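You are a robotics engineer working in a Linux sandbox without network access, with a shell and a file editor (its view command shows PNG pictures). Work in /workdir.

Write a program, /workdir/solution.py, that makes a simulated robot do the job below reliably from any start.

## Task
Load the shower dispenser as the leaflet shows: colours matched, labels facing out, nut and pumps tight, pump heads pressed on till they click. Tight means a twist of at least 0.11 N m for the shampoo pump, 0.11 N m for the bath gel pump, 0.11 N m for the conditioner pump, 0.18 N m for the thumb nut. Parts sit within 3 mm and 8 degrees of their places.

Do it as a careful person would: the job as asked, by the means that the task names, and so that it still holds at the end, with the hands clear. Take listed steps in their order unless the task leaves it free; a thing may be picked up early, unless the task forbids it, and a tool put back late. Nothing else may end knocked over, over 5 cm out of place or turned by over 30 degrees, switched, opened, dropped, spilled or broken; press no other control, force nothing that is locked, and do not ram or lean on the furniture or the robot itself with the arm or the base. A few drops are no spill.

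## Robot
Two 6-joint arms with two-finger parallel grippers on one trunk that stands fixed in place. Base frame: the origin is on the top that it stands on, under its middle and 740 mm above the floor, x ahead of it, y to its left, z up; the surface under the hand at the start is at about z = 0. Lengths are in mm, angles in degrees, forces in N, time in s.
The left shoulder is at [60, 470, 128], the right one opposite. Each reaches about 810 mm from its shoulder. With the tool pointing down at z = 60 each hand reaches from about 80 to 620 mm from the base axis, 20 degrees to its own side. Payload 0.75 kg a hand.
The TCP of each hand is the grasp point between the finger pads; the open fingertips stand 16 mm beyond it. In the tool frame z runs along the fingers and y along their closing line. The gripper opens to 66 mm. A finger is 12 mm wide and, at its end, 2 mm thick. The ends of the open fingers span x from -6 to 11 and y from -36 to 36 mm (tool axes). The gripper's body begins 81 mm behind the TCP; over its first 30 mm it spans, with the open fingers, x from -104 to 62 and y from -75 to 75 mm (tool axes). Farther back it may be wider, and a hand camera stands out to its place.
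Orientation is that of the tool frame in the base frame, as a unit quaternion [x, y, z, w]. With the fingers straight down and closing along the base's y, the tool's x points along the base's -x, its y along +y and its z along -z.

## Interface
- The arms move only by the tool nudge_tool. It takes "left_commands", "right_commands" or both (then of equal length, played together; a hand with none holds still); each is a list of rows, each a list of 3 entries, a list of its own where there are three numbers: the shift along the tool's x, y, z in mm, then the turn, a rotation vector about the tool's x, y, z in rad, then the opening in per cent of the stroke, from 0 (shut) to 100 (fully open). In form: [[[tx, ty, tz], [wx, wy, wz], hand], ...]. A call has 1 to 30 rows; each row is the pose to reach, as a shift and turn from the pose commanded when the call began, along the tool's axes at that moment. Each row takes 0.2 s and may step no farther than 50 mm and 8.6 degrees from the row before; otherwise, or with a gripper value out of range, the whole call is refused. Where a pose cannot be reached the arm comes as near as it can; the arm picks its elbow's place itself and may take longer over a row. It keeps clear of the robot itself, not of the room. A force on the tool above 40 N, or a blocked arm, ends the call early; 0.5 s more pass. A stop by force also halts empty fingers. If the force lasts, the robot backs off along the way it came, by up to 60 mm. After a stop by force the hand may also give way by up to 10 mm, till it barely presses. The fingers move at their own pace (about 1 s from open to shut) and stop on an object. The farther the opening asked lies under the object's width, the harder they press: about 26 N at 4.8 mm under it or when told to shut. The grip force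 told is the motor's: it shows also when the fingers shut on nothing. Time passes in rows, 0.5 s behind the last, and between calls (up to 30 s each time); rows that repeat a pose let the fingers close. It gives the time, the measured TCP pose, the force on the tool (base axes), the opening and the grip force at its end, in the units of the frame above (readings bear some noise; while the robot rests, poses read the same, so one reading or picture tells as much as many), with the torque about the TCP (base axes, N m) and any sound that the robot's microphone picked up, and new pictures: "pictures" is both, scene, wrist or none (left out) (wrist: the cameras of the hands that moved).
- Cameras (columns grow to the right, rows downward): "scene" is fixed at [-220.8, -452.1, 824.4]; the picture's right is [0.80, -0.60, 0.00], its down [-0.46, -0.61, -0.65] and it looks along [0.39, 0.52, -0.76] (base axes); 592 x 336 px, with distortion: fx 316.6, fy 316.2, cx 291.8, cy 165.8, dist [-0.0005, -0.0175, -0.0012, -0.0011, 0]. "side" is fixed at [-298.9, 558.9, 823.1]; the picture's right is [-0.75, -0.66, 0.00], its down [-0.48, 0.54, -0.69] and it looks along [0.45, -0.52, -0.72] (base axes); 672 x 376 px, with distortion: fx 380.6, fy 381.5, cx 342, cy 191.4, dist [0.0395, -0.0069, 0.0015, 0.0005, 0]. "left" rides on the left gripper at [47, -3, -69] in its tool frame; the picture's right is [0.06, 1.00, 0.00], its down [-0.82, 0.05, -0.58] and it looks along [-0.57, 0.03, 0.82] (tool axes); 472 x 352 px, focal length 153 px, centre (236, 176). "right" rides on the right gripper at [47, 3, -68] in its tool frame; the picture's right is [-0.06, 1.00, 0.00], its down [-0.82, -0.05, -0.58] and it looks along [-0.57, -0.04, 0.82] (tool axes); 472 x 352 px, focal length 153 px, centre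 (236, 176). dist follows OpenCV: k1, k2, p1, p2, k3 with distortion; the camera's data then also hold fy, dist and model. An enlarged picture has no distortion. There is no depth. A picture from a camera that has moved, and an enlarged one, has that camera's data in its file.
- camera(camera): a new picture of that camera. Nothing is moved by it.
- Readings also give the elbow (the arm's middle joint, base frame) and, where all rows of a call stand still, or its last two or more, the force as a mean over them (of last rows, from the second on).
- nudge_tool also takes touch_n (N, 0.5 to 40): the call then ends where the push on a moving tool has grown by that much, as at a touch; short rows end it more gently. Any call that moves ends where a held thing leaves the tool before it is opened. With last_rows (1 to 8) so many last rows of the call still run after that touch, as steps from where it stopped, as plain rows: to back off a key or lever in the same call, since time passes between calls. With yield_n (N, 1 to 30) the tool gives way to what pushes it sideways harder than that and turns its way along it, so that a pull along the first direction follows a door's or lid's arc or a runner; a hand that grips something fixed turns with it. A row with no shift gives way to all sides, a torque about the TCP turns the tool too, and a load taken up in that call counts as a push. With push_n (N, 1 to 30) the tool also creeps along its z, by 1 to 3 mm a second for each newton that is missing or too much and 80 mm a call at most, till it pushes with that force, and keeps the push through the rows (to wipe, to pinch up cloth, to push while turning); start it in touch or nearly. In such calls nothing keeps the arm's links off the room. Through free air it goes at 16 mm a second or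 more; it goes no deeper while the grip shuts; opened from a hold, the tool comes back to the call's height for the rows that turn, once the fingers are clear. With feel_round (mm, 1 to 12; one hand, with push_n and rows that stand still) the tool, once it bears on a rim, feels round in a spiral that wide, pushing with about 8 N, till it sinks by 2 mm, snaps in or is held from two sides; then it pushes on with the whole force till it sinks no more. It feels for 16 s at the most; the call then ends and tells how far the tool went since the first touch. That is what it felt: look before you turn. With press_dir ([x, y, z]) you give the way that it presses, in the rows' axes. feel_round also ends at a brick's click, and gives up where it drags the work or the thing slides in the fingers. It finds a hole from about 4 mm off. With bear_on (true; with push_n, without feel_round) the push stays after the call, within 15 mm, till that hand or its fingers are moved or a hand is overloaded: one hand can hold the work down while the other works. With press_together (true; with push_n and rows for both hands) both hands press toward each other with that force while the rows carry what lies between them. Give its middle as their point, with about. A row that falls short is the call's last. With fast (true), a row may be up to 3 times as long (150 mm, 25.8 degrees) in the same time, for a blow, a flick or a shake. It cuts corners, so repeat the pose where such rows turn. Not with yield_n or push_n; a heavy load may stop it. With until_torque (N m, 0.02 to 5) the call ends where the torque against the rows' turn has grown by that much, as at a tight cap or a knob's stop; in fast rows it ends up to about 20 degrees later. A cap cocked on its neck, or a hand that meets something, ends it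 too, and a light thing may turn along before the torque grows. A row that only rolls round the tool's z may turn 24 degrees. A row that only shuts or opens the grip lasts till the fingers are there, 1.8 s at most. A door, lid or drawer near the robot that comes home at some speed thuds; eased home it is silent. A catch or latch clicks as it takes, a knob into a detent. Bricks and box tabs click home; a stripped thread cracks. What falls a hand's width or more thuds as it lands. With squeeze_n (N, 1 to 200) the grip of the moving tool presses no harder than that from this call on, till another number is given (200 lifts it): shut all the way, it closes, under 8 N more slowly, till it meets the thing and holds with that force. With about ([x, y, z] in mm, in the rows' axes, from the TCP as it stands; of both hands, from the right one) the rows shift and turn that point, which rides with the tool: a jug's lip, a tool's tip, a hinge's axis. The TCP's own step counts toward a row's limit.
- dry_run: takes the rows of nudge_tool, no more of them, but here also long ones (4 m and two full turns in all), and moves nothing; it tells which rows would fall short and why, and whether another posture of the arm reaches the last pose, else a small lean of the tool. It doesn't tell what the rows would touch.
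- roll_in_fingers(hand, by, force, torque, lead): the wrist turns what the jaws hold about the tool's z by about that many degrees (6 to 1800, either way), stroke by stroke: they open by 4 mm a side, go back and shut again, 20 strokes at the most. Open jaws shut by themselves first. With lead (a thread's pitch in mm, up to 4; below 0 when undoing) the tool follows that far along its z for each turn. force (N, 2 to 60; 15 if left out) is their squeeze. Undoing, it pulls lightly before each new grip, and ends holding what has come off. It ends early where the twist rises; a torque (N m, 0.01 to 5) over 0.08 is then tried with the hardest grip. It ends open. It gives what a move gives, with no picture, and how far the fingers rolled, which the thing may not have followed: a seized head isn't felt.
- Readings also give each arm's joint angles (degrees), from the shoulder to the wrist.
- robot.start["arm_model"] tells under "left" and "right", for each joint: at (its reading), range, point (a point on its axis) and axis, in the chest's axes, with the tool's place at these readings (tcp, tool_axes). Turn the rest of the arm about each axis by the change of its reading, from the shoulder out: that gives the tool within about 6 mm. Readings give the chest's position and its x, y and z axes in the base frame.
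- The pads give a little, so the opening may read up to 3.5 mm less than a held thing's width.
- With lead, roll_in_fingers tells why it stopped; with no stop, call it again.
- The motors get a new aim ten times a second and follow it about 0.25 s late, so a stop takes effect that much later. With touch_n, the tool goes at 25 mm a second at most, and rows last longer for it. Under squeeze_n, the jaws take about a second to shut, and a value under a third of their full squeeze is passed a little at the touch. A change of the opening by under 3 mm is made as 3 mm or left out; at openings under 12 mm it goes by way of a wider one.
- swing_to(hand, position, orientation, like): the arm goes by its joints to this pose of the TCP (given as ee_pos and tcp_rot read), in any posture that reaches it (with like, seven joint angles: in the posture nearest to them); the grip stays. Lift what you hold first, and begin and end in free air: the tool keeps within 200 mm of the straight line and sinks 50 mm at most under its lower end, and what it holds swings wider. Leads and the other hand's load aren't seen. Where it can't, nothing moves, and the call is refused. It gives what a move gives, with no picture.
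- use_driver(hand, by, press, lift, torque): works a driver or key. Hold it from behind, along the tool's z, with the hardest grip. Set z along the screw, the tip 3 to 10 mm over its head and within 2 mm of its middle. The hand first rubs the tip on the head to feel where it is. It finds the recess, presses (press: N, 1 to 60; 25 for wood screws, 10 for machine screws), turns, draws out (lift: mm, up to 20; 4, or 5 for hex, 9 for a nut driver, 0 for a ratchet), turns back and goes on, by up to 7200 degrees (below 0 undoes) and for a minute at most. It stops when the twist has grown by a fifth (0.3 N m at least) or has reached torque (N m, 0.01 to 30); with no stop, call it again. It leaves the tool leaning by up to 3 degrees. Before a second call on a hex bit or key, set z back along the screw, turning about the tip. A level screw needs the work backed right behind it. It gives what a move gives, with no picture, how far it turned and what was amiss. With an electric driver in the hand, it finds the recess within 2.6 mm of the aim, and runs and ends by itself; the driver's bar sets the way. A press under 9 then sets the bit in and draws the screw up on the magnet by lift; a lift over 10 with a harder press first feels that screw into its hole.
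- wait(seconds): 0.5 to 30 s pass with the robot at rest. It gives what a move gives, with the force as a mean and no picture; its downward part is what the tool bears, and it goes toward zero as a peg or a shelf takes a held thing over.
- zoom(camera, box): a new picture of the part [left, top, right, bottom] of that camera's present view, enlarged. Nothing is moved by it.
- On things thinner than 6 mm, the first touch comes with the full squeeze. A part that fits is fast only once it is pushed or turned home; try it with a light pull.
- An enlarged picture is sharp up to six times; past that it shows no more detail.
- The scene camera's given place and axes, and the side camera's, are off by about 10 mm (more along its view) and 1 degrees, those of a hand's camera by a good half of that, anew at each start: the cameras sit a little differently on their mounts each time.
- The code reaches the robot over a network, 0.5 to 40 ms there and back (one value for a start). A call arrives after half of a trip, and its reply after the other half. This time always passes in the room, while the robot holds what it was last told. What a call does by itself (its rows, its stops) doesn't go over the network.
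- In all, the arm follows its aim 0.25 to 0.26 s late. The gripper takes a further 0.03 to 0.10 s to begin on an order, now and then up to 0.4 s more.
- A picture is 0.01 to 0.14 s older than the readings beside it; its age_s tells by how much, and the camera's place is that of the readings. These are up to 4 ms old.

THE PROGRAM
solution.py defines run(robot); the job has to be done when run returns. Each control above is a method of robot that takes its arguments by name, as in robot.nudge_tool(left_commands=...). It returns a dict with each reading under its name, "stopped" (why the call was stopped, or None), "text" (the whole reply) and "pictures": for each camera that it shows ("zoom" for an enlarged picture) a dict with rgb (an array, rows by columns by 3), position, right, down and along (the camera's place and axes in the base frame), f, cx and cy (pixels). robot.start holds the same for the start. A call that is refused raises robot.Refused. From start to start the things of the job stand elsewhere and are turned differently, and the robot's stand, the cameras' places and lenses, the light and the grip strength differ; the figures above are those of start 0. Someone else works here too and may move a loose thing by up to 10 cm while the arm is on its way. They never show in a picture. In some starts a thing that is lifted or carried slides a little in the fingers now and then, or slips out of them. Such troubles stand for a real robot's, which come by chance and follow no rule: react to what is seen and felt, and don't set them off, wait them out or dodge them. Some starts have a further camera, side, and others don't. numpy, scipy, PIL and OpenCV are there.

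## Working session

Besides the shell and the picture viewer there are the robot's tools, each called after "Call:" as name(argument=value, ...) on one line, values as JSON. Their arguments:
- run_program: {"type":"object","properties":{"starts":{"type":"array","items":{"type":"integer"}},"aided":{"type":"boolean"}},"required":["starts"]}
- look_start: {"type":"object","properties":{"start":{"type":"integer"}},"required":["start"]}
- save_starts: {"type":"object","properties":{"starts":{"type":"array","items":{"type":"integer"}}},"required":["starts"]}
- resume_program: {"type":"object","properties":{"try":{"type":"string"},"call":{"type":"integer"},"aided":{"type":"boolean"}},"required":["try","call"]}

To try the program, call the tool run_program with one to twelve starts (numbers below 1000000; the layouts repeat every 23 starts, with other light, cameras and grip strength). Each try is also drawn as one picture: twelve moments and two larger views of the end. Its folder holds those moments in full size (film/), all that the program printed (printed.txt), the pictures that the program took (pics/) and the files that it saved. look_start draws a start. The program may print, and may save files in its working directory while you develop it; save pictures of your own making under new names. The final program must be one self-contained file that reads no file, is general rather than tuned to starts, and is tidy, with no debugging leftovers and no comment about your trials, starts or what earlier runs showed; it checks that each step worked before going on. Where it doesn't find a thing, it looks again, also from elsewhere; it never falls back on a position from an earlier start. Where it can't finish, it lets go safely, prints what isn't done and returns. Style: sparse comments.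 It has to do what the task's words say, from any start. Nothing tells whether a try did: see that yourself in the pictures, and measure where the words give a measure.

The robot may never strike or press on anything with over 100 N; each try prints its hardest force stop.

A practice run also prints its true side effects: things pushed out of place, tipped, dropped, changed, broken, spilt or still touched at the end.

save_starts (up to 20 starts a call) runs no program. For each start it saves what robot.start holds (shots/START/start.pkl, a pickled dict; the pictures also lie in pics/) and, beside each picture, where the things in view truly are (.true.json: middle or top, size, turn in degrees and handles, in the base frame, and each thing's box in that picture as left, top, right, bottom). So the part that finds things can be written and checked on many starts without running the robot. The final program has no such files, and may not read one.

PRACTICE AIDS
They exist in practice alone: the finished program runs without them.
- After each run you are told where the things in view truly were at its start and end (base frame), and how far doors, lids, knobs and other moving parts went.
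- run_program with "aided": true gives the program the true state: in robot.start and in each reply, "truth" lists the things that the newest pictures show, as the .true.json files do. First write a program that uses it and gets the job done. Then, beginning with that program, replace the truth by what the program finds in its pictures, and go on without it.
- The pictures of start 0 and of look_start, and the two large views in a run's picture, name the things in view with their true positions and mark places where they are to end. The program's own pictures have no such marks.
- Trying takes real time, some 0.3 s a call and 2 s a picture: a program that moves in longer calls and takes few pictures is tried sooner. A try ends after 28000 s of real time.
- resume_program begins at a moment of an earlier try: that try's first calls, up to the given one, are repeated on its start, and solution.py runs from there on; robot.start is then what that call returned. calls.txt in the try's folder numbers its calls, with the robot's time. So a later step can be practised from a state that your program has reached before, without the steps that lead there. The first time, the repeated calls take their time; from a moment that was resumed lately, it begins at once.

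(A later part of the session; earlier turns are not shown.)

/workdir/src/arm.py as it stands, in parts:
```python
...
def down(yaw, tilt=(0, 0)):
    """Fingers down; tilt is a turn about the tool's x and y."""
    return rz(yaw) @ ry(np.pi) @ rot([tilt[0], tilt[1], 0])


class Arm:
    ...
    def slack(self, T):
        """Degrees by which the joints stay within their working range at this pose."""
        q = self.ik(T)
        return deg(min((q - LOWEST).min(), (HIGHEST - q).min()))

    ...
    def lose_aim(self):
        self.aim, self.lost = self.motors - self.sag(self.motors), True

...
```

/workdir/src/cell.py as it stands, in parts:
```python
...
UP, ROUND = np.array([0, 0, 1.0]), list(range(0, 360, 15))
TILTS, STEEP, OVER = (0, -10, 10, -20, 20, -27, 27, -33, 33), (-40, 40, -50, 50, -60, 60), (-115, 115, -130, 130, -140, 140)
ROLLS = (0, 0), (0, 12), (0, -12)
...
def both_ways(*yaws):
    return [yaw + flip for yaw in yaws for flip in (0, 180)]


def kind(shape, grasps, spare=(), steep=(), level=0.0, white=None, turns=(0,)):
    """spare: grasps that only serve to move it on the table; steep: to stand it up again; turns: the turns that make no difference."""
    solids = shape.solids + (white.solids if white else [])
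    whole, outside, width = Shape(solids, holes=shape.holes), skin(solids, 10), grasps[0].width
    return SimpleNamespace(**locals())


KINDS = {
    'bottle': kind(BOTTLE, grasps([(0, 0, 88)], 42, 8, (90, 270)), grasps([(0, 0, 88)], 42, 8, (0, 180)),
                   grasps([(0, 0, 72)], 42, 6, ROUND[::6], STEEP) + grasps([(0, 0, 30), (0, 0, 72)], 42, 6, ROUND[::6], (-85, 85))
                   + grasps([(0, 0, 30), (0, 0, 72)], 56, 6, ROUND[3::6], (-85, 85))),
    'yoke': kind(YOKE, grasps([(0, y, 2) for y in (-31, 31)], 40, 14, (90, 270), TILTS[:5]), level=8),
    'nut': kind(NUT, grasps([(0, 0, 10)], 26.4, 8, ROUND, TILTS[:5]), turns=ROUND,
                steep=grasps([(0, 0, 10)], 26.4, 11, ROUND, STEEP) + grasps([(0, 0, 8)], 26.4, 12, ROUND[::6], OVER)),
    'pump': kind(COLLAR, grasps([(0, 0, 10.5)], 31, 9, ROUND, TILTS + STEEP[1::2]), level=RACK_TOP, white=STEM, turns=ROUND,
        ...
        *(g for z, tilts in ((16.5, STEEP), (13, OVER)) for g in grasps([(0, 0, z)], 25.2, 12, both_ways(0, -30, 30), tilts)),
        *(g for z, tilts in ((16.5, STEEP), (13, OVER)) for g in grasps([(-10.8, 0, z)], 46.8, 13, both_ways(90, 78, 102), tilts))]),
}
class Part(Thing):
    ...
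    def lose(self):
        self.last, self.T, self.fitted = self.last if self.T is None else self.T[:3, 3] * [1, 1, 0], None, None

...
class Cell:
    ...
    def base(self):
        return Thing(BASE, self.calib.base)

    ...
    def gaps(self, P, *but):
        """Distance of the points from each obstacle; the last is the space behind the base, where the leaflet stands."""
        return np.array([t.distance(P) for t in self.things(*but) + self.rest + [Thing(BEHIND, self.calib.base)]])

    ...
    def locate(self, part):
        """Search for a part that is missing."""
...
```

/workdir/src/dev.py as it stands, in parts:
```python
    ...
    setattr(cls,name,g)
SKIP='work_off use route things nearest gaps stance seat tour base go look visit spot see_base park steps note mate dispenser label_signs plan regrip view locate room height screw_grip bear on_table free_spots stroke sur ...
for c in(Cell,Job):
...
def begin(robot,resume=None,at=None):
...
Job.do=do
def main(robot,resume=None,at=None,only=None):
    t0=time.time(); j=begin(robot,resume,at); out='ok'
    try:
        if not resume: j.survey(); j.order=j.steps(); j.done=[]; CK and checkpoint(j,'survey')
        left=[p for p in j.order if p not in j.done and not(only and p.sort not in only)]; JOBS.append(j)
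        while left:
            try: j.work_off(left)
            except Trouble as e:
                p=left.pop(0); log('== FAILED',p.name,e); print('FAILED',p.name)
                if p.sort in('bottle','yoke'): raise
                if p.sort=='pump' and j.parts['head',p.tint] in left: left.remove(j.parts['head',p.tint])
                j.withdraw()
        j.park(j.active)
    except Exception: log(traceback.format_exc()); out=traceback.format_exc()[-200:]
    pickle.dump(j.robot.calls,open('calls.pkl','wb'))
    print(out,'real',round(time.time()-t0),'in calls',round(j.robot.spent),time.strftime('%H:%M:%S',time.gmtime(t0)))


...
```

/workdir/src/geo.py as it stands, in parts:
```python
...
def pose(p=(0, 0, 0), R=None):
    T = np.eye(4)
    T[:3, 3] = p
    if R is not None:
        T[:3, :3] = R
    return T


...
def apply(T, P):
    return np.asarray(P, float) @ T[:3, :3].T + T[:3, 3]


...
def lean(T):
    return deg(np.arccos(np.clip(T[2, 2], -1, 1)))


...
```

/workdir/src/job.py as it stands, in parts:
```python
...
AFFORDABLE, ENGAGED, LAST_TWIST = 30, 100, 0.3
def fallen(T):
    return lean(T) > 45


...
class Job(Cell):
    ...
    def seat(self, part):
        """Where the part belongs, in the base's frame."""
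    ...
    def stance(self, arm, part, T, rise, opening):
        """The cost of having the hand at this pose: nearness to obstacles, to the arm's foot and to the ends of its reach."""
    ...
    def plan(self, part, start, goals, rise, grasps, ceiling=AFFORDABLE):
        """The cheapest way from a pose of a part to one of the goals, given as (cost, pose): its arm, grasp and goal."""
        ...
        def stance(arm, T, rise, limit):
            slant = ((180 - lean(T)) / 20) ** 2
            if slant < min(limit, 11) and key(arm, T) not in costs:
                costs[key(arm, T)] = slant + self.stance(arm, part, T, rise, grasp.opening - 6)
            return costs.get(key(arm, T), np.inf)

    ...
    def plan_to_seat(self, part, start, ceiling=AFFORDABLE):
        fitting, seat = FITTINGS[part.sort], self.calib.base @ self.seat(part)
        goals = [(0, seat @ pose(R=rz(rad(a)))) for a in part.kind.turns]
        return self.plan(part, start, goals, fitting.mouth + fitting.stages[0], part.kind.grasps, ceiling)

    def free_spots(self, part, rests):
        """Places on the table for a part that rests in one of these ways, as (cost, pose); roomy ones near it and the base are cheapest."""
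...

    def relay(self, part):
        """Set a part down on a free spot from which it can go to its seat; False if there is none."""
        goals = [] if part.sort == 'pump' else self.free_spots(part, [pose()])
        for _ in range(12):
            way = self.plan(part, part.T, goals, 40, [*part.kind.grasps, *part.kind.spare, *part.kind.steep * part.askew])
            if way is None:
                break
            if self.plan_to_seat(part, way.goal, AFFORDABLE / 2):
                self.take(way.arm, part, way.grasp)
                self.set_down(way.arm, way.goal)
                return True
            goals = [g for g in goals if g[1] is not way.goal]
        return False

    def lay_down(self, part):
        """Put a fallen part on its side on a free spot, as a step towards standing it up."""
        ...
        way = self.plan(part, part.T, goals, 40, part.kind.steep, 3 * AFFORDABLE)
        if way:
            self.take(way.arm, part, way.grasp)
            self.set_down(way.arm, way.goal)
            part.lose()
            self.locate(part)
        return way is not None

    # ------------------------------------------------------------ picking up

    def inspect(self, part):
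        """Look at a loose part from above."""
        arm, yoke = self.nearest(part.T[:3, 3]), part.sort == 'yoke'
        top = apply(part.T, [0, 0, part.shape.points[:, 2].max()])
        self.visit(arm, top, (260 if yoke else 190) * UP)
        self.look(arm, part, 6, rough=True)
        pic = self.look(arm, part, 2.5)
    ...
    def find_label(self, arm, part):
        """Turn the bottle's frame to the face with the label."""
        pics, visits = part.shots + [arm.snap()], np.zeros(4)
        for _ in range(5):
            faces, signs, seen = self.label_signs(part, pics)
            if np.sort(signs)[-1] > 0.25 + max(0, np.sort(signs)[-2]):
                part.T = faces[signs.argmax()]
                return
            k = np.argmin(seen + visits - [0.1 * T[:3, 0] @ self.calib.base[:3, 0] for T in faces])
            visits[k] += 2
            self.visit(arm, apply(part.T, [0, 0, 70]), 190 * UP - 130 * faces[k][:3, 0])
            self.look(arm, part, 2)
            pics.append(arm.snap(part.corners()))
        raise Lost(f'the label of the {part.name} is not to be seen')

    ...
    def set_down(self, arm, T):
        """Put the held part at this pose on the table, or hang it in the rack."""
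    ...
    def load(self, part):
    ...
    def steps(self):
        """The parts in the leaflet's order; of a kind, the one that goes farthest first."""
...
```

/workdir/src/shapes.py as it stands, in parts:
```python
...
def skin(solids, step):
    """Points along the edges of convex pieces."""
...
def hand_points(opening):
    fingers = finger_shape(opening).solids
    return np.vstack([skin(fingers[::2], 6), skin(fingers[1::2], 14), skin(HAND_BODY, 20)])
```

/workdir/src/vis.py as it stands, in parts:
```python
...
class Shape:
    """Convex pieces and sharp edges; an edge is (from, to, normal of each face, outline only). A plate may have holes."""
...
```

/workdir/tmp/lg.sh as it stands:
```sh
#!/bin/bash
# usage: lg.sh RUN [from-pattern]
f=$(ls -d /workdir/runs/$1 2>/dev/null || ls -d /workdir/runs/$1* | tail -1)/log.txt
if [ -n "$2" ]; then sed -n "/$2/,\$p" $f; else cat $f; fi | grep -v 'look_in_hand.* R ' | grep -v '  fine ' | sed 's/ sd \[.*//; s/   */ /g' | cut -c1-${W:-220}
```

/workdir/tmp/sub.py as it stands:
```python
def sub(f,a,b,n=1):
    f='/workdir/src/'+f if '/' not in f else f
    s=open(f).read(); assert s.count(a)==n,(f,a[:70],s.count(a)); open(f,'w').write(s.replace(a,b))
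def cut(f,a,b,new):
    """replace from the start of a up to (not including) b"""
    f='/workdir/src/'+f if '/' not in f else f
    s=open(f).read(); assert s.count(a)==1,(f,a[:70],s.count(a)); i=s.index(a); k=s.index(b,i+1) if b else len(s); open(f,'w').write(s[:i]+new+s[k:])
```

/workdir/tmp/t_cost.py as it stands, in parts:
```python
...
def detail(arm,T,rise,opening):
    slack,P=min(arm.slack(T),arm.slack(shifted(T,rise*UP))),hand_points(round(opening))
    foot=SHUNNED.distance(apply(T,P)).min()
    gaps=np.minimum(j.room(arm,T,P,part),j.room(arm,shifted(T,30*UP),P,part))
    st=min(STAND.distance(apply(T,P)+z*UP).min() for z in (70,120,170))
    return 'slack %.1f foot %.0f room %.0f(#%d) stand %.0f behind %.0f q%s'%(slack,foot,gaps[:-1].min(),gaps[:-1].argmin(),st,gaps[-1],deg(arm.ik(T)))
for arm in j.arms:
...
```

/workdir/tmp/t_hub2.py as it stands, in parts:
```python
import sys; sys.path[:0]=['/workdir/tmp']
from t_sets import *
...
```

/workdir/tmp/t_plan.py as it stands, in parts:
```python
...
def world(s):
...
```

```bash
cd /workdir; python - <<'E'
import sys; sys.path[:0]=['tmp']
from sub import *
sub('dev.py',"def main(robot,resume=None,at=None,only=None):\n    t0=time.time(); j=begin(robot,resume,at); out='ok'","def main(robot,resume=None,at=None,only=None,hook=None):\n    t0=time.time(); j=begin(robot,resume,at); out='ok'; hook and hook(j)")
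E
cat > solution.py <<'E'
import sys; sys.path.insert(0,'/workdir/src')
import dev
from dev import *
dev.SAVE=1; dev.FINELOG=False
def hook(j):
    j.parts['nut','brass'].lose(); j.active=j.arms[1]
    for a in j.arms: a.lose_aim()
def run(robot):
    main(robot,'/workdir/runs/050_start52/ck_yoke_black.pkl',352,only=('nut',),hook=hook)
E
cat src/arm.py
```

```text
from shapes import *


# ---------------------------------------------------------------- arms

UPPER, FORE, HAND, STROKE = np.array([59.55, 0, 300]), 300.0, 199.8, 66.0
LOWEST, HIGHEST = rad([-171, -100, 28, -100, 12, -171]), rad([171, 66, 172, 100, 122, 171])
FRICTION = rad([0.11, 0.7, 0.48, 0.12, 0.14, 0.17])
GIVE = rad([0.5, 0.25, 0.27, 0.5, 0.47, 0.5]) / 1000
WRIST_STIFFNESS = 0.157  # N m per degree


class Trouble(Exception):
    pass


def down(yaw, tilt=(0, 0)):
    """Fingers down; tilt is a turn about the tool's x and y."""
    return rz(yaw) @ ry(np.pi) @ rot([tilt[0], tilt[1], 0])


class Arm:
    """Joint readings plus their offsets are q; aim is what the motors were last told."""

    def __init__(self, robot, name):
        self.robot, self.name = robot, name
        self.side = 1 if name == 'left' else -1
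        self.shoulder = np.array([60.0, 470.0 * self.side, 128.0])
        s = self.side
        self.mount = self.given_mount = pose([46.6, -3.0 * s, -68.6], Rotation.from_matrix(
            [[0.0597 * s, -0.8165, -0.5743], [0.9982, 0.0488 * s, 0.0345 * s], [0, -0.5752, 0.818]]).as_matrix())
        self.offset, self.grip, self.lost, self.allowed = np.zeros(6), 100.0, True, {}
        self.held, self.grasp, self.hold, self.turn, self.drift, self.heard = None, None, pose(), pose(), pose(), ''
        self.table, self.lens = (0.07, 0.19, 4.9), Picture(robot.start['pictures'][name])
        self.read(robot.start)
        self.aim = self.motors.copy()

    def chain(self, q):
        s = -self.side
        R1 = rz(s * q[0])
        R2, R3 = R1 @ ry(q[1]), R1 @ ry(q[1] + q[2])
        R4 = R3 @ rz(s * q[3])
        R6 = R4 @ ry(q[4]) @ rz(s * q[5])
        elbow = self.shoulder + R2 @ UPPER
        wrist = elbow + R3[:, 2] * FORE
        axes = np.array([[0, 0, s], R1[:, 1], R1[:, 1], s * R3[:, 2], R4[:, 1], s * R6[:, 2]])
        return pose(wrist + R6[:, 2] * HAND, R6), axes, np.array([self.shoulder] * 2 + [elbow] + [wrist] * 3)

    def fk(self, q):
        return self.chain(q)[0]

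    def jacobian(self, q, point=(0, 0, 0)):
        T, axes, pivots = self.chain(q)
        return np.vstack([np.cross(axes, apply(T, point) - pivots).T, axes.T])

    def ik(self, T):
        s, w = -self.side, T[:3, 3] - T[:3, 2] * HAND - self.shoulder
        a, r, upper, kink = np.arctan2(w[1], w[0]), norm(w[:2]), norm(UPPER), np.arctan2(UPPER[0], UPPER[2])
        bend = np.arccos(np.clip((w @ w - upper ** 2 - FORE ** 2) / (2 * upper * FORE), -1, 1))
        q2 = np.arctan2(r, w[2]) - np.arctan2(FORE * np.sin(bend), upper + FORE * np.cos(bend)) - kink
        M = (rz(a) @ ry(q2 + bend + kink)).T @ T[:3, :3]
        return np.array([s * a, q2, bend + kink, s * np.arctan2(M[1, 2], M[0, 2]),
                         np.arccos(np.clip(M[2, 2], -1, 1)), s * np.arctan2(M[2, 1], -M[2, 0])])

    def slack(self, T):
        """Degrees by which the joints stay within their working range at this pose."""
        q = self.ik(T)
        return deg(min((q - LOWEST).min(), (HIGHEST - q).min()))

    def sag(self, q):
        T, axes, pivots = self.chain(q)
        levers = np.cross(pivots[3] + 110 * T[:3, 2] - pivots, [0, 0, -1.0])
        return (levers * axes).sum(1) * rad([0, 1.95, 1.55, 3.0, 2.0, 0]) / 1000

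    def read(self, reply):
        n = self.name
        q = rad(np.delete(reply[n + '_joint angles'], 2))
        miss = gap(pose(reply[n + '_ee_pos'], Rotation.from_quat(reply[n + '_tcp_rot']).as_matrix()), self.fk(q))
        J, w = self.jacobian(q), 1 / np.square([0.06] * 3 + [rad(0.05)] * 3)
        self.motors = q + np.linalg.solve((J.T * w) @ J + np.eye(6) / rad(0.04) ** 2, (J.T * w) @ miss)
        self.opening, self.squeeze, self.reply = reply[n + '_opening'], reply[n + '_gripper_force'], reply
        self.heard += str(reply.get('heard') or '')

    @property
    def q(self):
        return self.motors + self.offset

    @property
    def T(self):
        return self.fk(self.q)

    def strain(self):
        """How far each joint is held off its rest."""
        return self.motors - self.sag(self.motors) - self.aim

    def rows(self, aims):
        start = inv(self.fk(self.aim))
        return {self.name + '_commands': [[D[:3, 3].round(3).tolist(), rotvec(D[:3, :3]).round(6).tolist(), self.grip]
                                          for D in (start @ self.fk(q) for q in aims)]}

    def send(self, aims, grip=None, **options):
        """Play motor aims, one a row. A stop leaves the true aim unknown."""
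        self.grip = self.grip if grip is None else float(np.clip(grip, 0, 100))
        for k in range(0, len(aims), 30):
            self.read(self.robot.nudge_tool(**self.rows(aims[k:k + 30]), **options))
            self.aim = np.array(aims[k:k + 30][-1])
            if self.reply['stopped'] or 'out of reach' in self.reply['text']:
                self.lose_aim()
                return False
        return True

    def rehearse(self, path):
        """What the robot, which keeps clear of its own body, says to these postures."""
        return self.robot.dry_run(**self.rows([q - self.offset - self.sag(q) for q in path[::-1 - len(path) // 30][::-1]]))['text']

    def reaches(self, T):
        """Whether the hand can come down to this pose, by way of a swing close to the shoulder."""
        key = (T.round(2) + 0.0).tobytes()
        if key not in self.allowed:
            hubs = [self.unpolar(np.r_[v[0], 280, 470, v[3], 0, 0]) for v in (self.polar(self.T), self.polar(T))]
            stops = [self.T, *hubs, self.raised(T, 260)]
            path = [q for A, B in zip(stops, stops[1:]) for q in self.arc(B, A)]
            self.allowed[key] = 'posture' not in self.rehearse(path + [self.ik(shifted(T, rz(self.bearing(T[:3, 3])) @ [-2, 0, -4]))])
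        return self.allowed[key]

    def must(self, went):
        if not went:
            raise Trouble(f"the {self.name} arm was stopped: {self.reply['stopped'] or 'out of reach'}")

    def set_opening(self, opening):
        return self.send([self.aim], 100 * opening / STROKE)

    def lose_aim(self):
        self.aim, self.lost = self.motors - self.sag(self.motors), True

    def confirm_aim(self):
        """In free air: give the motors their aim as an absolute pose, since the rows only add up."""
        T = self.fk(self.aim)
        try:
            self.read(self.robot.swing_to(hand=self.name, position=T[:3, 3].round(2).tolist(), like=np.insert(deg(self.aim), 2, 0).tolist(),
                                          orientation=Rotation.from_matrix(T[:3, :3]).as_quat().round(6).tolist()))
            self.lost = False
        except self.robot.Refused:
            self.lost = True

    def reset_aim(self):
        if self.lost:
            self.lose_aim()
            self.confirm_aim()

    def rows_to(self, start, aim, step):
        A, B = self.fk(start), self.fk(aim)
        n = max(1, int(np.ceil(norm(B[:3, 3] - A[:3, 3]) / step)), int(np.ceil(deg(norm(rotvec(A[:3, :3].T @ B[:3, :3]))) / 8.2)))
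        return [start + (aim - start) * (k + 1) / n for k in range(n)]

    def follow(self, path, step=40.0, grip=None, **options):
        """Go through joint postures that lie close together, leading each joint by its friction."""
        aims, last, lead = [self.aim], self.q, -self.strain()
        for q in path:
            lead = np.clip(lead + 2 * (q - last), -FRICTION, FRICTION)
            aims += self.rows_to(aims[-1], q - self.offset - self.sag(q) + lead, step + 8)
            last = q
        return self.send(aims[1:], grip, **options)

    def line(self, goal, step=40.0, start=None):
        """Postures along the straight way to a pose."""
        A = self.T if start is None else start
        d = gap(goal, A)
        n = max(1, int(np.ceil(norm(d[:3]) / step)), int(np.ceil(deg(norm(d[3:])) / 7)))
        return [self.ik(pose(A[:3, 3] + d[:3] * k / n, rot(d[3:] * k / n) @ A[:3, :3])) for k in range(1, n + 1)]

    def move(self, goal, step=40.0, grip=None, **options):
        return self.follow(self.line(goal, step), step, grip, **options)

    def polar(self, T):
        """Bearing, radius and height of the wrist, then the tool's yaw against that bearing and its tilt."""
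        w = T[:3, 3] - T[:3, 2] * HAND - self.shoulder
        bearing = np.arctan2(w[1], w[0])
        x, y, z, s = Rotation.from_matrix(down(bearing).T @ T[:3, :3]).as_quat(canonical=True)
        yaw = -2 * np.arctan2(z, s)
        return np.array([bearing, norm(w[:2]), w[2], yaw, *rotvec(down(bearing + yaw).T @ T[:3, :3])[:2]])

    def unpolar(self, v):
        R = down(v[0] + v[3], v[4:])
        return pose(self.shoulder + rz(v[0]) @ [v[1], 0, v[2]] + R[:, 2] * HAND, R)

    def arc(self, goal, start=None, step=42.0):
        """Postures along a sweep round the shoulder."""
        a, b = self.polar(self.T if start is None else start), self.polar(goal)
        T = [self.unpolar(v) for v in np.linspace(a, b, 7)]
        d = np.array([gap(A, B) for A, B in zip(T, T[1:])])
        n = max(1, int(np.ceil(6 * max(norm(d[:, :3], axis=1).max() / step, deg(norm(d[:, 3:], axis=1).max()) / 7.5))))
        return [self.ik(self.unpolar(v)) for v in np.linspace(a, b, n + 1)[1:]]

    def bearing(self, p):
        return np.arctan2(p[1] - self.shoulder[1], p[0] - self.shoulder[0])

    def above(self, T, rise):
        """The pose lifted; close to the arm's foot it also has to move outward."""
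        outward = 0.3 * (norm(T[:2, 3] - self.shoulder[:2]) < 150)
        return shifted(T, rise * rz(self.bearing(T[:3, 3])) @ [outward, 0, 1])

    def raised(self, T, z):
        """The pose lifted to at least that height, and drawn in as far as it must be to reach it."""
        T = shifted(T, [0, 0, max(0, z - T[2, 3])])
        for _ in range(30):
            if self.ik(T)[2] > LOWEST[2]:
                break
            T = shifted(T, rz(self.bearing(T[:3, 3])) @ [-8, 0, 0])
        return T

    def lean_on(self, q, force, point=(0, 0, 0)):
        """The motors' aim that pushes with this force (base axes) at posture q."""
        torque = self.jacobian(q, point)[:3].T @ force
        return q - self.offset - self.sag(q) + GIVE * torque + FRICTION * np.tanh(torque / 300)

    def push(self, q, force):
        """Bear on what is gripped at posture q; the last joint stays."""
        return self.send([np.r_[self.lean_on(q, force)[:5], self.aim[5]]])

    def rest_at(self, T):
        """Aim the motors, without any lead, at the place and axis of this pose; the last joint stays."""
        q = self.ik(T)
        return self.send(self.rows_to(self.aim, np.r_[(q - self.offset - self.sag(q))[:5], self.aim[5]], 10))

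    def roll(self, angle, step=22.0, **options):
        """Turn the last joint alone to this angle; clockwise from above counts up."""
        aim = np.r_[self.aim[:5], -self.side * rad(angle)]
        return self.send(np.linspace(self.aim, aim, 2 + int(deg(abs(aim - self.aim)[5]) / step))[1:], **options)

    @property
    def rolled(self):
        return -self.side * deg(self.motors[5])

    @property
    def twist(self):
        return self.side * deg(self.strain()[5]) * WRIST_STIFFNESS

    def miss(self, goal, point=(0, 0, 0)):
        return gap(goal @ pose(point), self.T @ pose(point))

    def correct(self, goal, point=(0, 0, 0), scale=(0.3, 0.8, 0.7), rows=1):
        """One fine step; scale is the error that counts sideways, in height and in angle."""
        J, e = self.jacobian(self.q, point), self.miss(goal, point)
        w = 1 / np.square([scale[0], scale[0], scale[1]] + [rad(scale[2])] * 3)
        strain, best = self.strain(), None
        for use in np.ndindex(2, 2, 2, 2, 2, 2):
            k = np.flatnonzero(use)
            dq = np.zeros(6)
            dq[k] = np.linalg.solve((J[:, k].T * w) @ J[:, k] + 1e-6 * np.eye(len(k)), (J[:, k].T * w) @ e)
            scatter = rad(0.07) + 0.12 * np.maximum(FRICTION + np.sign(dq) * strain, 0)
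            cost = w @ (e - J @ dq) ** 2 + w @ (J[:, k] ** 2 @ scatter[k] ** 2)
            if best is None or cost < best[0]:
                best = cost, dq
        dq = self.want = best[1]
        lead = np.where(dq == 0, np.clip(-strain, -0.6 * FRICTION, 0.6 * FRICTION),
                        np.sign(dq) * np.clip(-strain * np.sign(dq), 0.9 * FRICTION, 2.2 * FRICTION))
        aim = self.motors + dq - self.sag(self.motors + dq) + lead
        return self.send([self.aim + (aim - self.aim) * (k + 1) / rows for k in range(rows)])

    def settle(self, goal, point=(0, 0, 0), side=0.6, height=1.0, angle=1.2, tries=8):
        """Correct till the pose is reached; what bars the way down is not pushed against."""
        above = 0
        for _ in range(tries):
            if above > 2 and -self.miss(goal, point)[2] > 0.75 * above:
                goal = shifted(goal, [0, 0, 0.5 - self.miss(goal, point)[2]])
            e = self.miss(goal, point)
            if norm(e[:2]) < side and abs(e[2]) < height and deg(norm(e[3:])) < angle:
                return True
            above = -e[2]
            if not self.correct(goal, point, (side, height, angle), 1 + int(norm(e[:3]) / 15 + deg(norm(e[3:])) / 5)):
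                break
        return False

    def snap(self, P=None, pad=6):
        """A picture of this hand's camera, enlarged round the points if there are any."""
        if P is None:
            return self.picture(self.robot.camera(camera=self.name)['pictures'][self.name])
        self.lens.T, size = self.T @ self.mount, np.array([self.lens.w, self.lens.h])
        uv = np.clip(self.lens.project(P), 0, size)
        half = np.clip((np.ptp(uv, axis=0) / 2 + pad) / size, 1 / 12, 0.5).max() * size
        middle = np.clip((uv.min(0) + uv.max(0)) / 2, half, size - half)
        box = np.clip([middle - half, middle + half], 0, size).ravel().round(2).tolist()
        return self.picture(self.robot.zoom(camera=self.name, box=box)['pictures']['zoom'])

    def picture(self, data):
        pic = Picture(data, self.table)
        pic.arm, pic.motors, pic.opening = self, self.ik(pic.T @ inv(self.given_mount)), self.opening
        return self.place_picture(pic)

    def place_picture(self, pic):
        """Set the camera's place by the corrected joints and mount."""
        pic.tool = self.fk(pic.motors + self.offset)
        pic.T, pic.fingers = pic.tool @ self.mount, Thing(finger_shape(pic.opening), pic.tool, 'black')
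        return pic
```

Call:
resume_program(try="050_start52", call=352, aided=true)

```text
start 52: the program ran to its end; ended at 332 s after 91 calls; force stops 0; side effects: none; picture: runs/051_start52/film.png
truly, at the start (base frame, mm): square shampoo bottle middle [132.0, 347.0, 63.0], turned -57.0 degrees; square bath gel bottle middle [188.0, 240.0, 63.0], turned -116.0 degrees; square conditioner bottle middle [311.0, 335.0, 63.0], turned -89.0 degrees; locking yoke middle [25.0, 191.0, 3.0], turned -63.0 degrees; thumb nut middle [-4.0, -151.0, 8.0], turned -122.0 degrees; shampoo pump middle [220.0, -282.0, 79.0], turned -90.0 degrees; bath gel pump middle [220.0, -158.0, 79.0], turned -90.0 degrees; conditioner pump middle [220.0, -220.0, 79.0], turned -90.0 degrees; shampoo pump head middle [147.0, -191.0, 11.0], turned -72.0 degrees; bath gel pump head middle [133.0, -278.0, 11.0], turned -99.0 degrees; conditioner pump head middle [130.0, -97.0, 11.0], turned -116.0 degrees; leaflet middle [475.0, 59.0, 133.0], turned -81.0 degrees
truly, at the end (base frame, mm): square shampoo bottle middle [159.0, 111.0, 71.0], turned -90.0 degrees; square bath gel bottle middle [159.0, 51.0, 71.0], turned -90.0 degrees; square conditioner bottle middle [159.0, -9.0, 71.0], turned -90.0 degrees; locking yoke middle [181.0, 52.0, 116.0], turned -90.0 degrees; thumb nut middle [40.0, -119.0, 8.0], turned 3.0 degrees; shampoo pump middle [220.0, -282.0, 79.0], turned -90.0 degrees; bath gel pump middle [220.0, -158.0, 79.0], turned -90.0 degrees; conditioner pump middle [220.0, -220.0, 79.0], turned -90.0 degrees; shampoo pump head middle [147.0, -191.0, 11.0], turned -72.0 degrees; bath gel pump head middle [133.0, -278.0, 11.0], turned -99.0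 degrees; conditioner pump head middle [130.0, -97.0, 11.0], turned -116.0 degrees
no hand can bring the nut to its place
no hand can bring the nut to its place
no hand can bring the nut to its place
no hand can bring the nut to its place
no hand can bring the nut to its place
no hand can bring the nut to its place
no hand can bring the nut to its place
no hand can bring the nut to its place
no hand can bring the nut to its place
FAILED nut
orkdir/src/cell.py", line 191, in park
    self.go(arm, pose([290, 450 * arm.side, 320], down(0)))
                                  ^^^^^^^^
AttributeError: 'NoneType' object has no attribute 'side'
 real 57 in calls 43 00:07:01
```

```bash
cd /workdir; W=200 tmp/lg.sh 051_start52 | grep -v 'fit#' | head -40; cat tmp/t_lay.py | head -60
```

```text
 352 0.0 > do nut
 352 0.0 > load nut
 352 0.0 > bring nut
 356 263.6 < go right T([ 15.2 -107.4 268.8] y-108 l180) q[97. 2. 80. 0. 98. 25.]
 360 265.8 < go right T([ -89.6 -187.8 253.9] y-111 l165) q[125. -14. 101. -12. 85. 57.]
 364 269.0 < go right T([ 93.6 -143.4 253.9] y-45 l165) q[ 76. -11. 99. 13. 84. -58.]
 365 269.0 patches #1 nut [[38.0, -120.0, 10.0], [127.0, 62.0, 106.0]] truth {'c': [40.0, -119.0, 8.0], 'tilt': 180, 'yaw': 93.0, 'z': [0.0, 15.0]}
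 368 274.5 < go right T([139.5 -98.7 118.7] y-76 l165) q[ 74. -0. 114. 9. 54. -34.]
 372 278.8 < go right T([ 6.3 -151.9 137.7] y-156 l150) q[118. -4. 118. -32. 71. 106.]
 376 282.8 < go right T([ 40.4 -71. 138.6] y-86 l180) q[93. 10. 95. -0. 76. -1.]
 377 282.8 > make_out nut [ 37.7 -120.27 9.83] (.., .., ..)
 377 282.8 patches #2 nut [[39.0, -119.0, 4.0], [40.0, -110.0, -16.0]] truth {'c': [40.0, -119.0, 8.0], 'tilt': 180, 'yaw': 93.0, 'z': [0.0, 15.0]}
 377 282.8 note make_out 0.91 179.67 [ 39.39 -119.37 15.86] 0.79 tq 0.03 tw 0.02 F [0.6, 1.2, 3.6] [40.0, -119.0, 8.0] [0.0, 15.0] 93.0 180
 377 282.8 note make_out 0.52 137.64 [ 40.06 -126.26 13.91] -5.94 tq 0.03 tw 0.02 F [0.6, 1.2, 3.6] [40.0, -119.0, 8.0] [0.0, 15.0] 93.0 180
 377 282.8 note make_out 0.92 179.76 [ 39.41 -119.37 15.81] 0.76 tq 0.03 tw 0.02 F [0.6, 1.2, 3.6] [40.0, -119.0, 8.0] [0.0, 15.0] 93.0 180
 377 282.8 note make_out 0.51 139.96 [ 39.68 -126.02 13.51] -6.34 tq 0.03 tw 0.02 F [0.6, 1.2, 3.6] [40.0, -119.0, 8.0] [0.0, 15.0] 93.0 180
 377 282.8 note make_out 0.49 141.63 [ 34.93 -124.62 14.71] -5.13 tq 0.03 tw 0.02 F [0.6, 1.2, 3.6] [40.0, -119.0, 8.0] [0.0, 15.0] 93.0 180
 377 282.8 note make_out 0.5 142.77 [ 46.09 -121.82 15.19] -4.63 tq 0.03 tw 0.02 F [0.6, 1.2, 3.6] [40.0, -119.0, 8.0] [0.0, 15.0] 93.0 180
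 377 282.8 < make_out True
 377 282.8 < make_out T([ 39.4 -119.4 15.8] y165 l180) mid [ 39. -119. 8.] truth {'c': [40.0, -119.0, 8.0], 'tilt': 180, 'yaw': 93.0, 'z': [0.0, 15.0]}
 377 282.8 > inspect nut
 380 287.9 < go right T([ 42.4 -70.1 119.6] y-87 l180) q[93. 11. 97. 0. 72. -1.]
 382 287.9 < plan_to_seat None
 382 287.9 > relay nut
 382 287.9 < relay False
 382 287.9 > lay_down nut
 382 287.9 < lay_down False
 382 287.9 < plan_to_seat None
 382 287.9 > recover nut no hand can bring the nut to its place
 383 289.3 < set_opening 66.0 -> 66.0 0N
 384 290.7 > load nut
 384 290.7 > bring nut
 384 290.7 > inspect nut
 387 292.4 < go right T([ 41.9 -69.7 119.1] y-87 l180) q[93. 11. 97. -0. 72. -1.]
 389 292.4 < plan_to_seat None
 389 292.4 > relay nut
 389 292.4 < relay False
 389 292.4 > lay_down nut
 389 292.4 < lay_down False
 389 292.4 < plan_to_seat None
import json,glob,numpy as np
for s in range(23):
    T={}
    for f in glob.glob(f'/workdir/shots/{s}/**/*.true.json',recursive=True):
        for t in json.load(open(f))['things']: T[t['name']]=t
    p=T['conditioner pump']; l=T.get('leaflet',{}); y=T.get('locking yoke',{})
    print(s,'pump',p['centre'],p['yaw']+90,'leaflet',l.get('centre'),l.get('yaw'),l.get('size'),'yoke',y.get('centre'),y.get('yaw'),y.get('tilt'), [k for k in T if not any(w in k for w in ('pump','bottle','yoke','nut','leaflet'))])
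```

```bash
cd /workdir; cat tmp/t_plan.py; echo ------; cat tmp/t_rest.py; echo -----; cat tmp/wrap_drop.py; nproc
```

```text
import sys,json,glob,pickle,time; sys.path[:0]=['src','.','tmp']
from job import *
NAMES={v:k for k,v in COLOURS.items()}
def world(s):
    T={}
    for f in glob.glob(f'/workdir/shots/{s}/**/*.true.json',recursive=True):
        for t in json.load(open(f))['things']: T[t['name']]=t
    j=Job(SimpleNamespace(start=pickle.load(open(f'/workdir/shots/{s}/start.pkl','rb'))))
    pp=T['conditioner pump']; yaw=rad(pp['yaw']+90)
    j.calib.x[24:]=*(np.array(pp['centre'])+rz(yaw)@[-60,270,0])[:2],yaw
    j.pocket=dict(green=60,orange=0,pink=-60); j.truth={}
    for (sort,tint),p in j.parts.items():
        n={'bottle':f'square {COLOURS.get(tint)} bottle','pump':f'{COLOURS.get(tint)} pump','head':f'{COLOURS.get(tint)} pump head','yoke':'locking yoke','nut':'thumb nut'}[sort]
        if n not in T: print(s,'missing',n); continue
        t=T[n]; R=rz(rad(t['yaw']+90)); c=np.array(t['centre'])
        p.T=pose(c-R@{'bottle':[0,0,63],'pump':[0,0,-33.3],'head':[-10.6,0,10.5],'yoke':[22,0,2.5],'nut':[0,0,7.5]}[sort],R)
    j.fixed.append(Thing(RACK,pose([*pp['centre'][:2],0],rz(yaw)),'wood'))
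    for a in j.arms:
        def send(aims,grip=None,a=a,**k):
            a.aim=np.array(aims[-1]); a.motors=a.aim+a.sag(a.aim)
            if grip is not None: a.grip=grip; a.opening=grip*.66
            return True
        a.send=send; a.confirm_aim=lambda:None; a.rehearse=lambda p:''; a.reaches=lambda T:SHUNNED.distance(apply(T,hand_points(41))).min()>3; a.snap=lambda *x:None; a.lost=False
        a.follow(a.arc(pose([290, 450 * a.side, 320], down(0))))
    return j
if __name__=='__main__':
  for s in map(int,sys.argv[1:]) if sys.argv[1:] else range(23):
    j=world(s); out=[]; t0=time.time()
    try:
      for a in j.arms:
        list(j.tour(a))
        for offset in (-110, 0, 265), (0, 0, 275), (70, 0, 275): j.visit(a, apply(j.calib.base, [15, 0, 25]), j.calib.base[:3, :3] @ offset)
      for p in j.steps():
        if p.T is None: continue
        j.visit(j.nearest(p.T[:3,3]),apply(p.T, [0, 0, p.shape.points[:, 2].max()]),(260 if p.sort=='yoke' else 190)*UP)
        w=j.plan_to_seat(p,p.T)
        if not w:
            def sd(arm,T): out.append('relay%s'%T[:2,3]); p.T=T
            j.take=lambda a,p,g:out.append('[skew%s l%.0f w%.0f]'%(g.skew[:2,3].round(),180-lean(g.T),g.width)); j.set_down=sd; j.relay(p); w=j.plan_to_seat(p,p.T)
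        c,a,g,turn=w.cost,w.arm,w.grasp.T,inv(j.calib.base@j.seat(p))@w.goal; out.append('%s%s:%s%d/%.0f'%(p.tint[0].upper(),p.sort[0],a and a.name[0],a and 180-lean(g) or 0,c))
        f=FITTINGS[p.sort]
        j.go(a,shifted(p.T@g,40*UP),opening=p.kind.width+16); a.move(p.T@g); a.held,a.hold=p,inv(g); a.move(shifted(a.T,lift(p,p.T)*UP),grip=p.kind.width/.66)
        H=j.calib.base@j.seat(p)@turn@g; j.go(a,shifted(H,(f.mouth+f.stages[0])*UP)); a.move(H); a.held=None; a.move(shifted(H,50*UP))
        p.fitted=j.seat(p); j.things()
        j.visit(a, apply(p.T, [0, 0, p.kind.shape.points[:, 2].mean()]), j.calib.base[:3, :3] @ [-105, 0, 150])
        if f.pitch:
            a=min(j.arms, key=lambda a: j.stance(a, p, j.screw_grip(a, p), 45,p.kind.width)); j.go(a,shifted(j.screw_grip(a,p),45*UP),opening=p.kind.width+10)
            j.visit(a, apply(p.T, [0, 0, p.kind.shape.points[:, 2].mean()]), j.calib.base[:3, :3] @ [-105, 0, 150])
      j.park(j.active)
    except Trouble as e:
      import traceback; out.append('FAIL '+str(e)+str([f.lineno for f in traceback.extract_tb(e.__traceback__)]))
    print(s,' '.join(out),'%.0fs'%(time.time()-t0),flush=True)
------
from t_cal import *
out=[]
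for s in('5','21','18','10','11','22'):
    arms,looks,C,truth=calibrated(s); c=np.array(truth['locking yoke']['centre'][:2])
    G=np.stack(np.meshgrid(c[0]+np.arange(-110,110,.5),c[1]+np.arange(130,-110,-.5),14.),-1)[:,:,0]
    best=None
    for l in looks:
        for p in l[0:1]:
            uv=p.project(G); sc=p.inside(uv).mean()-norm(p.eye[:2]-c)/1000
            if best is None or sc>best[0]: best=sc,l
    im=None
    for p in best[1]:
        uv=p.project(G); x=p.sample(p.rgb,uv); im=x if im is None else np.where(p.inside(uv)[...,None],x,im)
    im=np.ascontiguousarray(np.clip(im[...,::-1]*1.3,0,255).astype(np.uint8))
    for k in range(0,480,40): im[k,::4]=(0,0,255); im[::4,min(k,439)]=(0,0,255)
    out.append(im)
tile(out,'tmp/a.png',3)
-----
import sys; sys.path.insert(0,'/workdir/src')
import dev
from dev import *
dev.SAVE=1; dev.FINELOG=False
def run(robot):
    rng=np.random.default_rng(int(abs(robot.start['left_ee_pos'][0]*10)))
    for n in 'shampoo','bath gel','conditioner':
        dev.DROPS[n+' head']=[int(rng.integers(2,14))]; dev.DROPS[n+' pump']=[int(rng.integers(9,20))]
    dev.DROPS['nut']=[int(rng.integers(3,14))]; dev.DROPS['conditioner bottle']=[int(rng.integers(5,12))]
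    main(robot)
2
```

```bash
cd /workdir; cat > tmp/t_fall.py <<'E'
import sys; sys.path[:0]=['/workdir/tmp']
from t_plan import *
def rests(part):
    """stable rests of the hull"""
    S=part.shape; P=S.points
    if part.sort=='nut': return {'flip':rx(np.pi),'rim':ry(np.pi/2),'tilt':ry(rad(43))}
    if part.sort=='bottle': return {'side%d'%k:ry(np.pi/2)@rz(k*np.pi/2) for k in range(2)}
    if part.sort=='pump': return {'side':ry(rad(97.2))}
    if part.sort=='head': return {'flip':rx(np.pi),'side':rx(rad(77))@ry(0),'side2':rx(rad(-77)),'nose':ry(rad(-28))}
def trial(j,part,T):
    part.T,part.tried=T,[]; out=[]
    def take(a,p,g): out.append('%s%.0f'%(a.name[0],180-lean(p.T@g.T)))
    def sd(a,T): part.T=T
    j.take,j.set_down,j.locate,part.lose=take,sd,lambda p:None,lambda:None
    for _ in range(4):
        way=j.plan_to_seat(part,part.T)
        if way or not (j.relay(part) or fallen(part.T) and j.lay_down(part)): break
    way=way or j.plan_to_seat(part,part.T,3*AFFORDABLE)
    return way and way.cost,out
if __name__=='__main__':
    sort,n=sys.argv[1],int(sys.argv[2]); rng=np.random.default_rng(int(sys.argv[4]) if sys.argv[4:] else 0); tally={}
    for k in range(n):
        s=int(rng.integers(23)); j=world(s); order=j.steps(); part=[p for p in order if p.sort==sort][rng.integers(3 if sort not in('nut','yoke') else 1)]
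        if part.T is None: continue
        for p in order[:order.index(part)]: p.fitted=j.seat(p)
        home=part.T[:3,3].copy(); rs=rests(part); name=list(rs)[k%len(rs)] if not sys.argv[3:] or sys.argv[3]=='-' else sys.argv[3]
        for _ in range(200):
            R=rz(rng.uniform(0,7))@rs[name]; u=rng.uniform(); p=home*u+(1-u)*j.calib.base[:3,3]+rng.normal(size=3)*50; p[2]=0
            T=pose(p-R@part.shape.points.mean(0),R); T[2,3]-=apply(T,part.shape.points)[:,2].min()
            if j.gaps(apply(T,part.kind.outside),part)[:-1].min()>1 and p[0]>-60: break
        t0=time.time(); c,out=trial(j,part,T); tally.setdefault(name,[]).append(c is not None)
        print(s,name,p[:2].round(),'room %.0f'%j.gaps(apply(T,part.kind.outside),part)[:-1].min(),out,c and round(c),'%.0fs'%(time.time()-t0),flush=True)
    print({k:(sum(v),len(v)) for k,v in tally.items()})
E
timeout 550 python tmp/t_fall.py nut 24
```

```text
19 flip [  68. -185.] room 34 ['r40', 'l50'] 9 3s
14 rim [  80. -205.] room 47 ['r25', 'r25', 'r25', 'r25'] None 4s
2 tilt [  99. -172.] room 17 [] 10 0s
19 flip [ 162. -205.] room 21 ['r40', 'l50'] 9 3s
16 rim [ 172. -237.] room 8 ['r40', 'r25', 'l50'] 9 4s
13 tilt [115.  18.] room 1 [] None 1s
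1 flip [ 111. -148.] room 3 ['r40', 'l50'] 9 3s
8 rim [ 183. -203.] room 7 ['r40'] 9 2s
0 tilt [ 93. -51.] room 23 ['r20'] 9 3s
10 flip [256.  31.] room 30 ['r40', 'l50'] 8 3s
6 rim [ 82. -45.] room 30 ['r52', 'l40'] 8 2s
5 tilt [  67. -118.] room 6 ['l3'] 8 3s
18 flip [  29. -184.] room 67 ['r40', 'r52'] 8 3s
2 rim [  2. -67.] room 6 ['r33', 'l40'] 9 3s
1 tilt [  71. -210.] room 56 [] 11 0s
4 flip [ -23. -108.] room 35 ['r40', 'l50'] 9 3s
1 rim [  86. -117.] room 26 ['r25', 'r25', 'r25', 'r25'] None 4s
16 tilt [ 133. -227.] room 30 ['r13'] 9 2s
0 flip [122. -80.] room 7 [] None 0s
13 rim [106. -78.] room 12 ['r25', 'r52'] 8 3s
2 tilt [ -45. -206.] room 18 [] 13 1s
1 flip [ 116. -225.] room 30 ['r40', 'l50'] 9 3s
5 rim [ -32. -291.] room 85 ['r40'] 8 2s
2 tilt [  95. -202.] room 43 [] 9 1s
{'flip': (7, 8), 'rim': (6, 8), 'tilt': (7, 8)}
```

```bash
cd /workdir; cat > tmp/t_dbg.py <<'E'
import sys,pickle; sys.path[:0]=['/workdir/src']
from job import *
np.set_printoptions(suppress=True,precision=1,linewidth=200)
j,n=pickle.load(open('runs/050_start52/ck_yoke_black.pkl','rb'))
for p in j.parts.values(): p.kind=KINDS[p.sort]; p.shape=p.kind.whole
part=j.parts['nut','brass']; part.T=pose([39.4,-119.4,15],rz(rad(165))@ry(np.pi))
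for a in j.arms: a.reaches=lambda T:True
for g in part.kind.steep:
    T=part.T@g.T
    if lean(T)>115:
        P=hand_points(round(g.opening-6))
        print(T[:3,2],round(180-lean(T)),'sole %.1f'%apply(T,P)[:,2].min(),[(round(a.slack(T)),round(j.stance(a,part,T,40,g.opening-6),1)) for a in j.arms], deg(j.arms[1].ik(T)))
E
python tmp/t_dbg.py
```

```text
[ 0.9 -0.2 -0.4] 65 sole -49.6 [(1, inf), (24, inf)] [117.3  41.8  94.7 -42.4  96.5 -30.8]
[ 0.7 -0.2 -0.6] 50 sole -10.3 [(7, inf), (33, inf)] [114.5  33.  100.3 -36.4  85.  -34.3]
[-0.7  0.2 -0.6] 50 sole 0.6 [(-17, inf), (32, np.float64(107.9))] [  66.5   20.6  123.5   58.2   63.  -139.4]
[ 0.6 -0.2 -0.8] 40 sole 0.7 [(9, np.float64(864.3)), (39, np.float64(177.8))] [111.7  27.5 104.1 -31.9  77.3 -38. ]
[-0.6  0.2 -0.8] 40 sole 0.7 [(-17, inf), (42, np.float64(22.7))] [  70.9   16.1  123.7   50.4   56.3 -129.2]
[-0.2 -0.7 -0.6] 50 sole -10.3 [(2, inf), (15, inf)] [ 87.5  44.9  76.8  10.  107.4  11.2]
[ 0.2  0.7 -0.6] 50 sole 0.6 [(-18, inf), (-30, inf)] [ 107.7    5.4  151.5 -129.6   32.4  156.8]
[-0.2 -0.6 -0.8] 40 sole 0.7 [(6, np.float64(335.1)), (25, np.float64(332.7))] [88.2 37.8 84.6  8.5 96.7 11.2]
[ 0.2  0.6 -0.8] 40 sole 0.7 [(-17, inf), (-3, inf)] [ 104.1    1.9  146.3 -103.3   18.7  127.1]
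[-0.7  0.2 -0.6] 50 sole -10.3 [(-17, inf), (42, inf)] [ 65.9  21.2 123.5  58.1  62.9  39.9]
[ 0.7 -0.2 -0.6] 50 sole 0.6 [(7, np.float64(370.6)), (26, np.float64(226.1))] [114.1  32.3 100.8 -36.6  85.1 145.3]
[-0.6  0.2 -0.8] 40 sole 0.7 [(-17, inf), (44, np.float64(150.9))] [ 70.3  16.6 123.7  50.4  56.2  50. ]
[ 0.6 -0.2 -0.8] 40 sole 0.7 [(9, np.float64(935.5)), (29, np.float64(162.7))] [111.3  26.8 104.5 -32.1  77.3 141.7]
[ 0.2  0.7 -0.6] 50 sole -10.3 [(-18, inf), (-30, inf)] [ 108.1    6.1  152.1 -130.5   33.4  -21.6]
[-0.2 -0.7 -0.6] 50 sole 0.6 [(2, np.float64(553.7)), (2, np.float64(555.4))] [  87.6   43.9   77.8   10.1  107.3 -168.8]
[ 0.2  0.6 -0.8] 40 sole 0.7 [(-17, inf), (-6, inf)] [ 104.5    2.2  147.  -105.7   19.2  -50. ]
[-0.2 -0.6 -0.8] 40 sole 0.7 [(7, np.float64(238.5)), (2, np.float64(242.4))] [  88.3   36.9   85.7    8.6   96.6 -168.7]
```

```bash
cd /workdir; cp -r src tmp/src_bak_0020; cat > tmp/e21.py <<'E'
import sys; sys.path[:0]=['tmp']
from sub import *
cut('job.py','    def relay(self, part):','    # ------------------------------------------------------------ picking up','''    def plan_relay(self, part, start, stage, ceiling=AFFORDABLE):
        """A way to a free spot from which the part can go on; at stage 0, 1, 2 it is to rest upright, on its side, upside down."""
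        kind, rests = part.kind, part.kind.rests[stage]
        goals = self.free_spots(part, rests) if rests else []
        grasps = kind.steep if stage else [*kind.grasps, *kind.spare, *kind.steep * (lean(start) > 4)]
        for _ in range(6 if stage else 12):
            way = self.plan(part, start, goals, 40, grasps, ceiling) if goals else None
            if (way is None or self.plan_to_seat(part, way.goal, AFFORDABLE * (0.8 if stage else 0.5))
                    or stage and self.plan_relay(part, way.goal, stage - 1)):
                return way
            goals = [g for g in goals if norm(gap(g[1], way.goal) / np.repeat([90 if stage else 1, 0.1], 3)) > 1]
        return None

    def relay(self, part):
        """Set a part down where it is a step nearer to going to its seat; False if there is no such place."""
        tipped = lean(part.T) > 30
        for ceiling, stage in itertools.product((AFFORDABLE, 3 * AFFORDABLE), range(3)) if tipped else [(AFFORDABLE, 0)]:
            way = self.plan_relay(part, part.T, stage, ceiling)
            if way:
                self.take(way.arm, part, way.grasp)
                self.set_down(way.arm, way.goal)
                if stage:
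                    part.lose()
                    self.locate(part)
                return True
        return False

''')
sub('job.py','''        for _ in range(4):
            self.inspect(part)
            way = self.plan_to_seat(part, part.T)
            if way or not (self.relay(part) or fallen(part.T) and self.lay_down(part)):''','''        for _ in range(5):
            self.inspect(part)
            way = self.plan_to_seat(part, part.T)
            if way or not self.relay(part):''')
cut('cell.py','def kind(shape','KINDS = {','''def resting(shape, R):
    """The pose, turned so, with the shape on the table and the middle of its axis over the origin."""
    P = shape.points
    return pose([*(-R[:2, 2] * (P[:, 2].min() + P[:, 2].max()) / 2), -(P @ R[2]).min()], R)


def kind(shape, grasps, spare=(), steep=(), level=0.0, white=None, turns=(0,), flat_top=False):
    """spare: grasps that only serve to move it on the table; steep: to stand it up again; turns: the turns that make no difference."""
    solids = shape.solids + (white.solids if white else [])
    whole, outside, width = Shape(solids, holes=shape.holes), skin(solids, 10), grasps[0].width
    sides = [rx(np.pi / 2) @ rz(a) for a in rad(turns[::3] if flat_top and len(turns) > 1 else (0, 180, -90))]
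    rests = [pose()] * (white is None), [resting(whole, R) for R in sides], [resting(whole, rx(np.pi))] * flat_top
    return SimpleNamespace(**locals())


''')
sub('cell.py',"TILTS[:5]), turns=ROUND,\n","TILTS[:5]), turns=ROUND, flat_top=True,\n")
sub('cell.py',"grasps([(0, 0, 8)], 26.4, 12, ROUND[::6], OVER))","grasps([(0, 0, 7)], 26.4, 12, ROUND[::3], OVER))")
sub('cell.py',"(-115, 115, -130, 130, -140, 140)","(-115, 115, -130, 130, -140, 140, -160, 160, 180)")
sub('cell.py',"both_ways(90, 78, 102), tilts))]),","both_ways(90, 78, 102), tilts))],\n        flat_top=True),")
sub('dev.py',"surroundings close_ups searches'","surroundings close_ups searches plan_relay'")
sub('/workdir/tmp/t_fall.py',"if way or not (j.relay(part) or fallen(part.T) and j.lay_down(part)): break","if way or not j.relay(part): break")
sub('/workdir/tmp/t_fall.py',"for _ in range(4):","for _ in range(5):")
E
python tmp/e21.py; (timeout 560 python tmp/t_fall.py nut 60 > tmp/f_nut.txt &  timeout 560 python tmp/t_fall.py head 60 > tmp/f_head.txt; wait); grep -c . tmp/f_nut.txt tmp/f_head.txt; cat tmp/f_nut.txt | awk '{print}' | cut -c1-110 | head -70
```

```text
tmp/f_nut.txt:0
tmp/f_head.txt:0Traceback (most recent call last):
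  File "/workdir/tmp/t_fall.py", line 31, in <module>
    t0=time.time(); c,out=trial(j,part,T); tally.setdefault(name,[]).append(c is not None)
                          ~~~~~^^^^^^^^^^
  File "/workdir/tmp/t_fall.py", line 17, in trial
    if way or not j.relay(part): break
                  ~~~~~~~^^^^^^
  File "/workdir/src/job.py", line 136, in relay
    way = self.plan_relay(part, part.T, stage, ceiling)
  File "/workdir/src/job.py", line 123, in plan_relay
    grasps = kind.steep if stage else [*kind.grasps, *kind.spare, *kind.steep * (lean(start) > 4)]
                                                                   ~~~~~~~~~~~^~~~~~~~~~~~~~~~~~~
TypeError: can't multiply sequence by non-int of type 'numpy.bool'
Traceback (most recent call last):
  File "/workdir/tmp/t_fall.py", line 31, in <module>
    t0=time.time(); c,out=trial(j,part,T); tally.setdefault(name,[]).append(c is not None)
                          ~~~~~^^^^^^^^^^
  File "/workdir/tmp/t_fall.py", line 17, in trial
    if way or not j.relay(part): break
                  ~~~~~~~^^^^^^
  File "/workdir/src/job.py", line 136, in relay
    way = self.plan_relay(part, part.T, stage, ceiling)
  File "/workdir/src/job.py", line 123, in plan_relay
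    grasps = kind.steep if stage else [*kind.grasps, *kind.spare, *kind.steep * (lean(start) > 4)]
                                                                   ~~~~~~~~~~~^~~~~~~~~~~~~~~~~~~
TypeError: can't multiply sequence by non-int of type 'numpy.bool'
```

```bash
cd /workdir; sed -i 's/\*kind.steep \* (lean(start) > 4)\]/*kind.steep * part.askew]/' src/job.py; export OMP_NUM_THREADS=1 OPENBLAS_NUM_THREADS=1; (timeout 560 python tmp/t_fall.py nut 60 > tmp/f_nut.txt &  timeout 560 python tmp/t_fall.py head 60 > tmp/f_head.txt; wait); grep -c . tmp/f_nut.txt tmp/f_head.txt; paste <(cut -c1-80 tmp/f_nut.txt) <(cut -c1-80 tmp/f_head.txt) | column -t -s$'\t'
```

```text
tmp/f_nut.txt:61
tmp/f_head.txt:61bash: column: command not found
```

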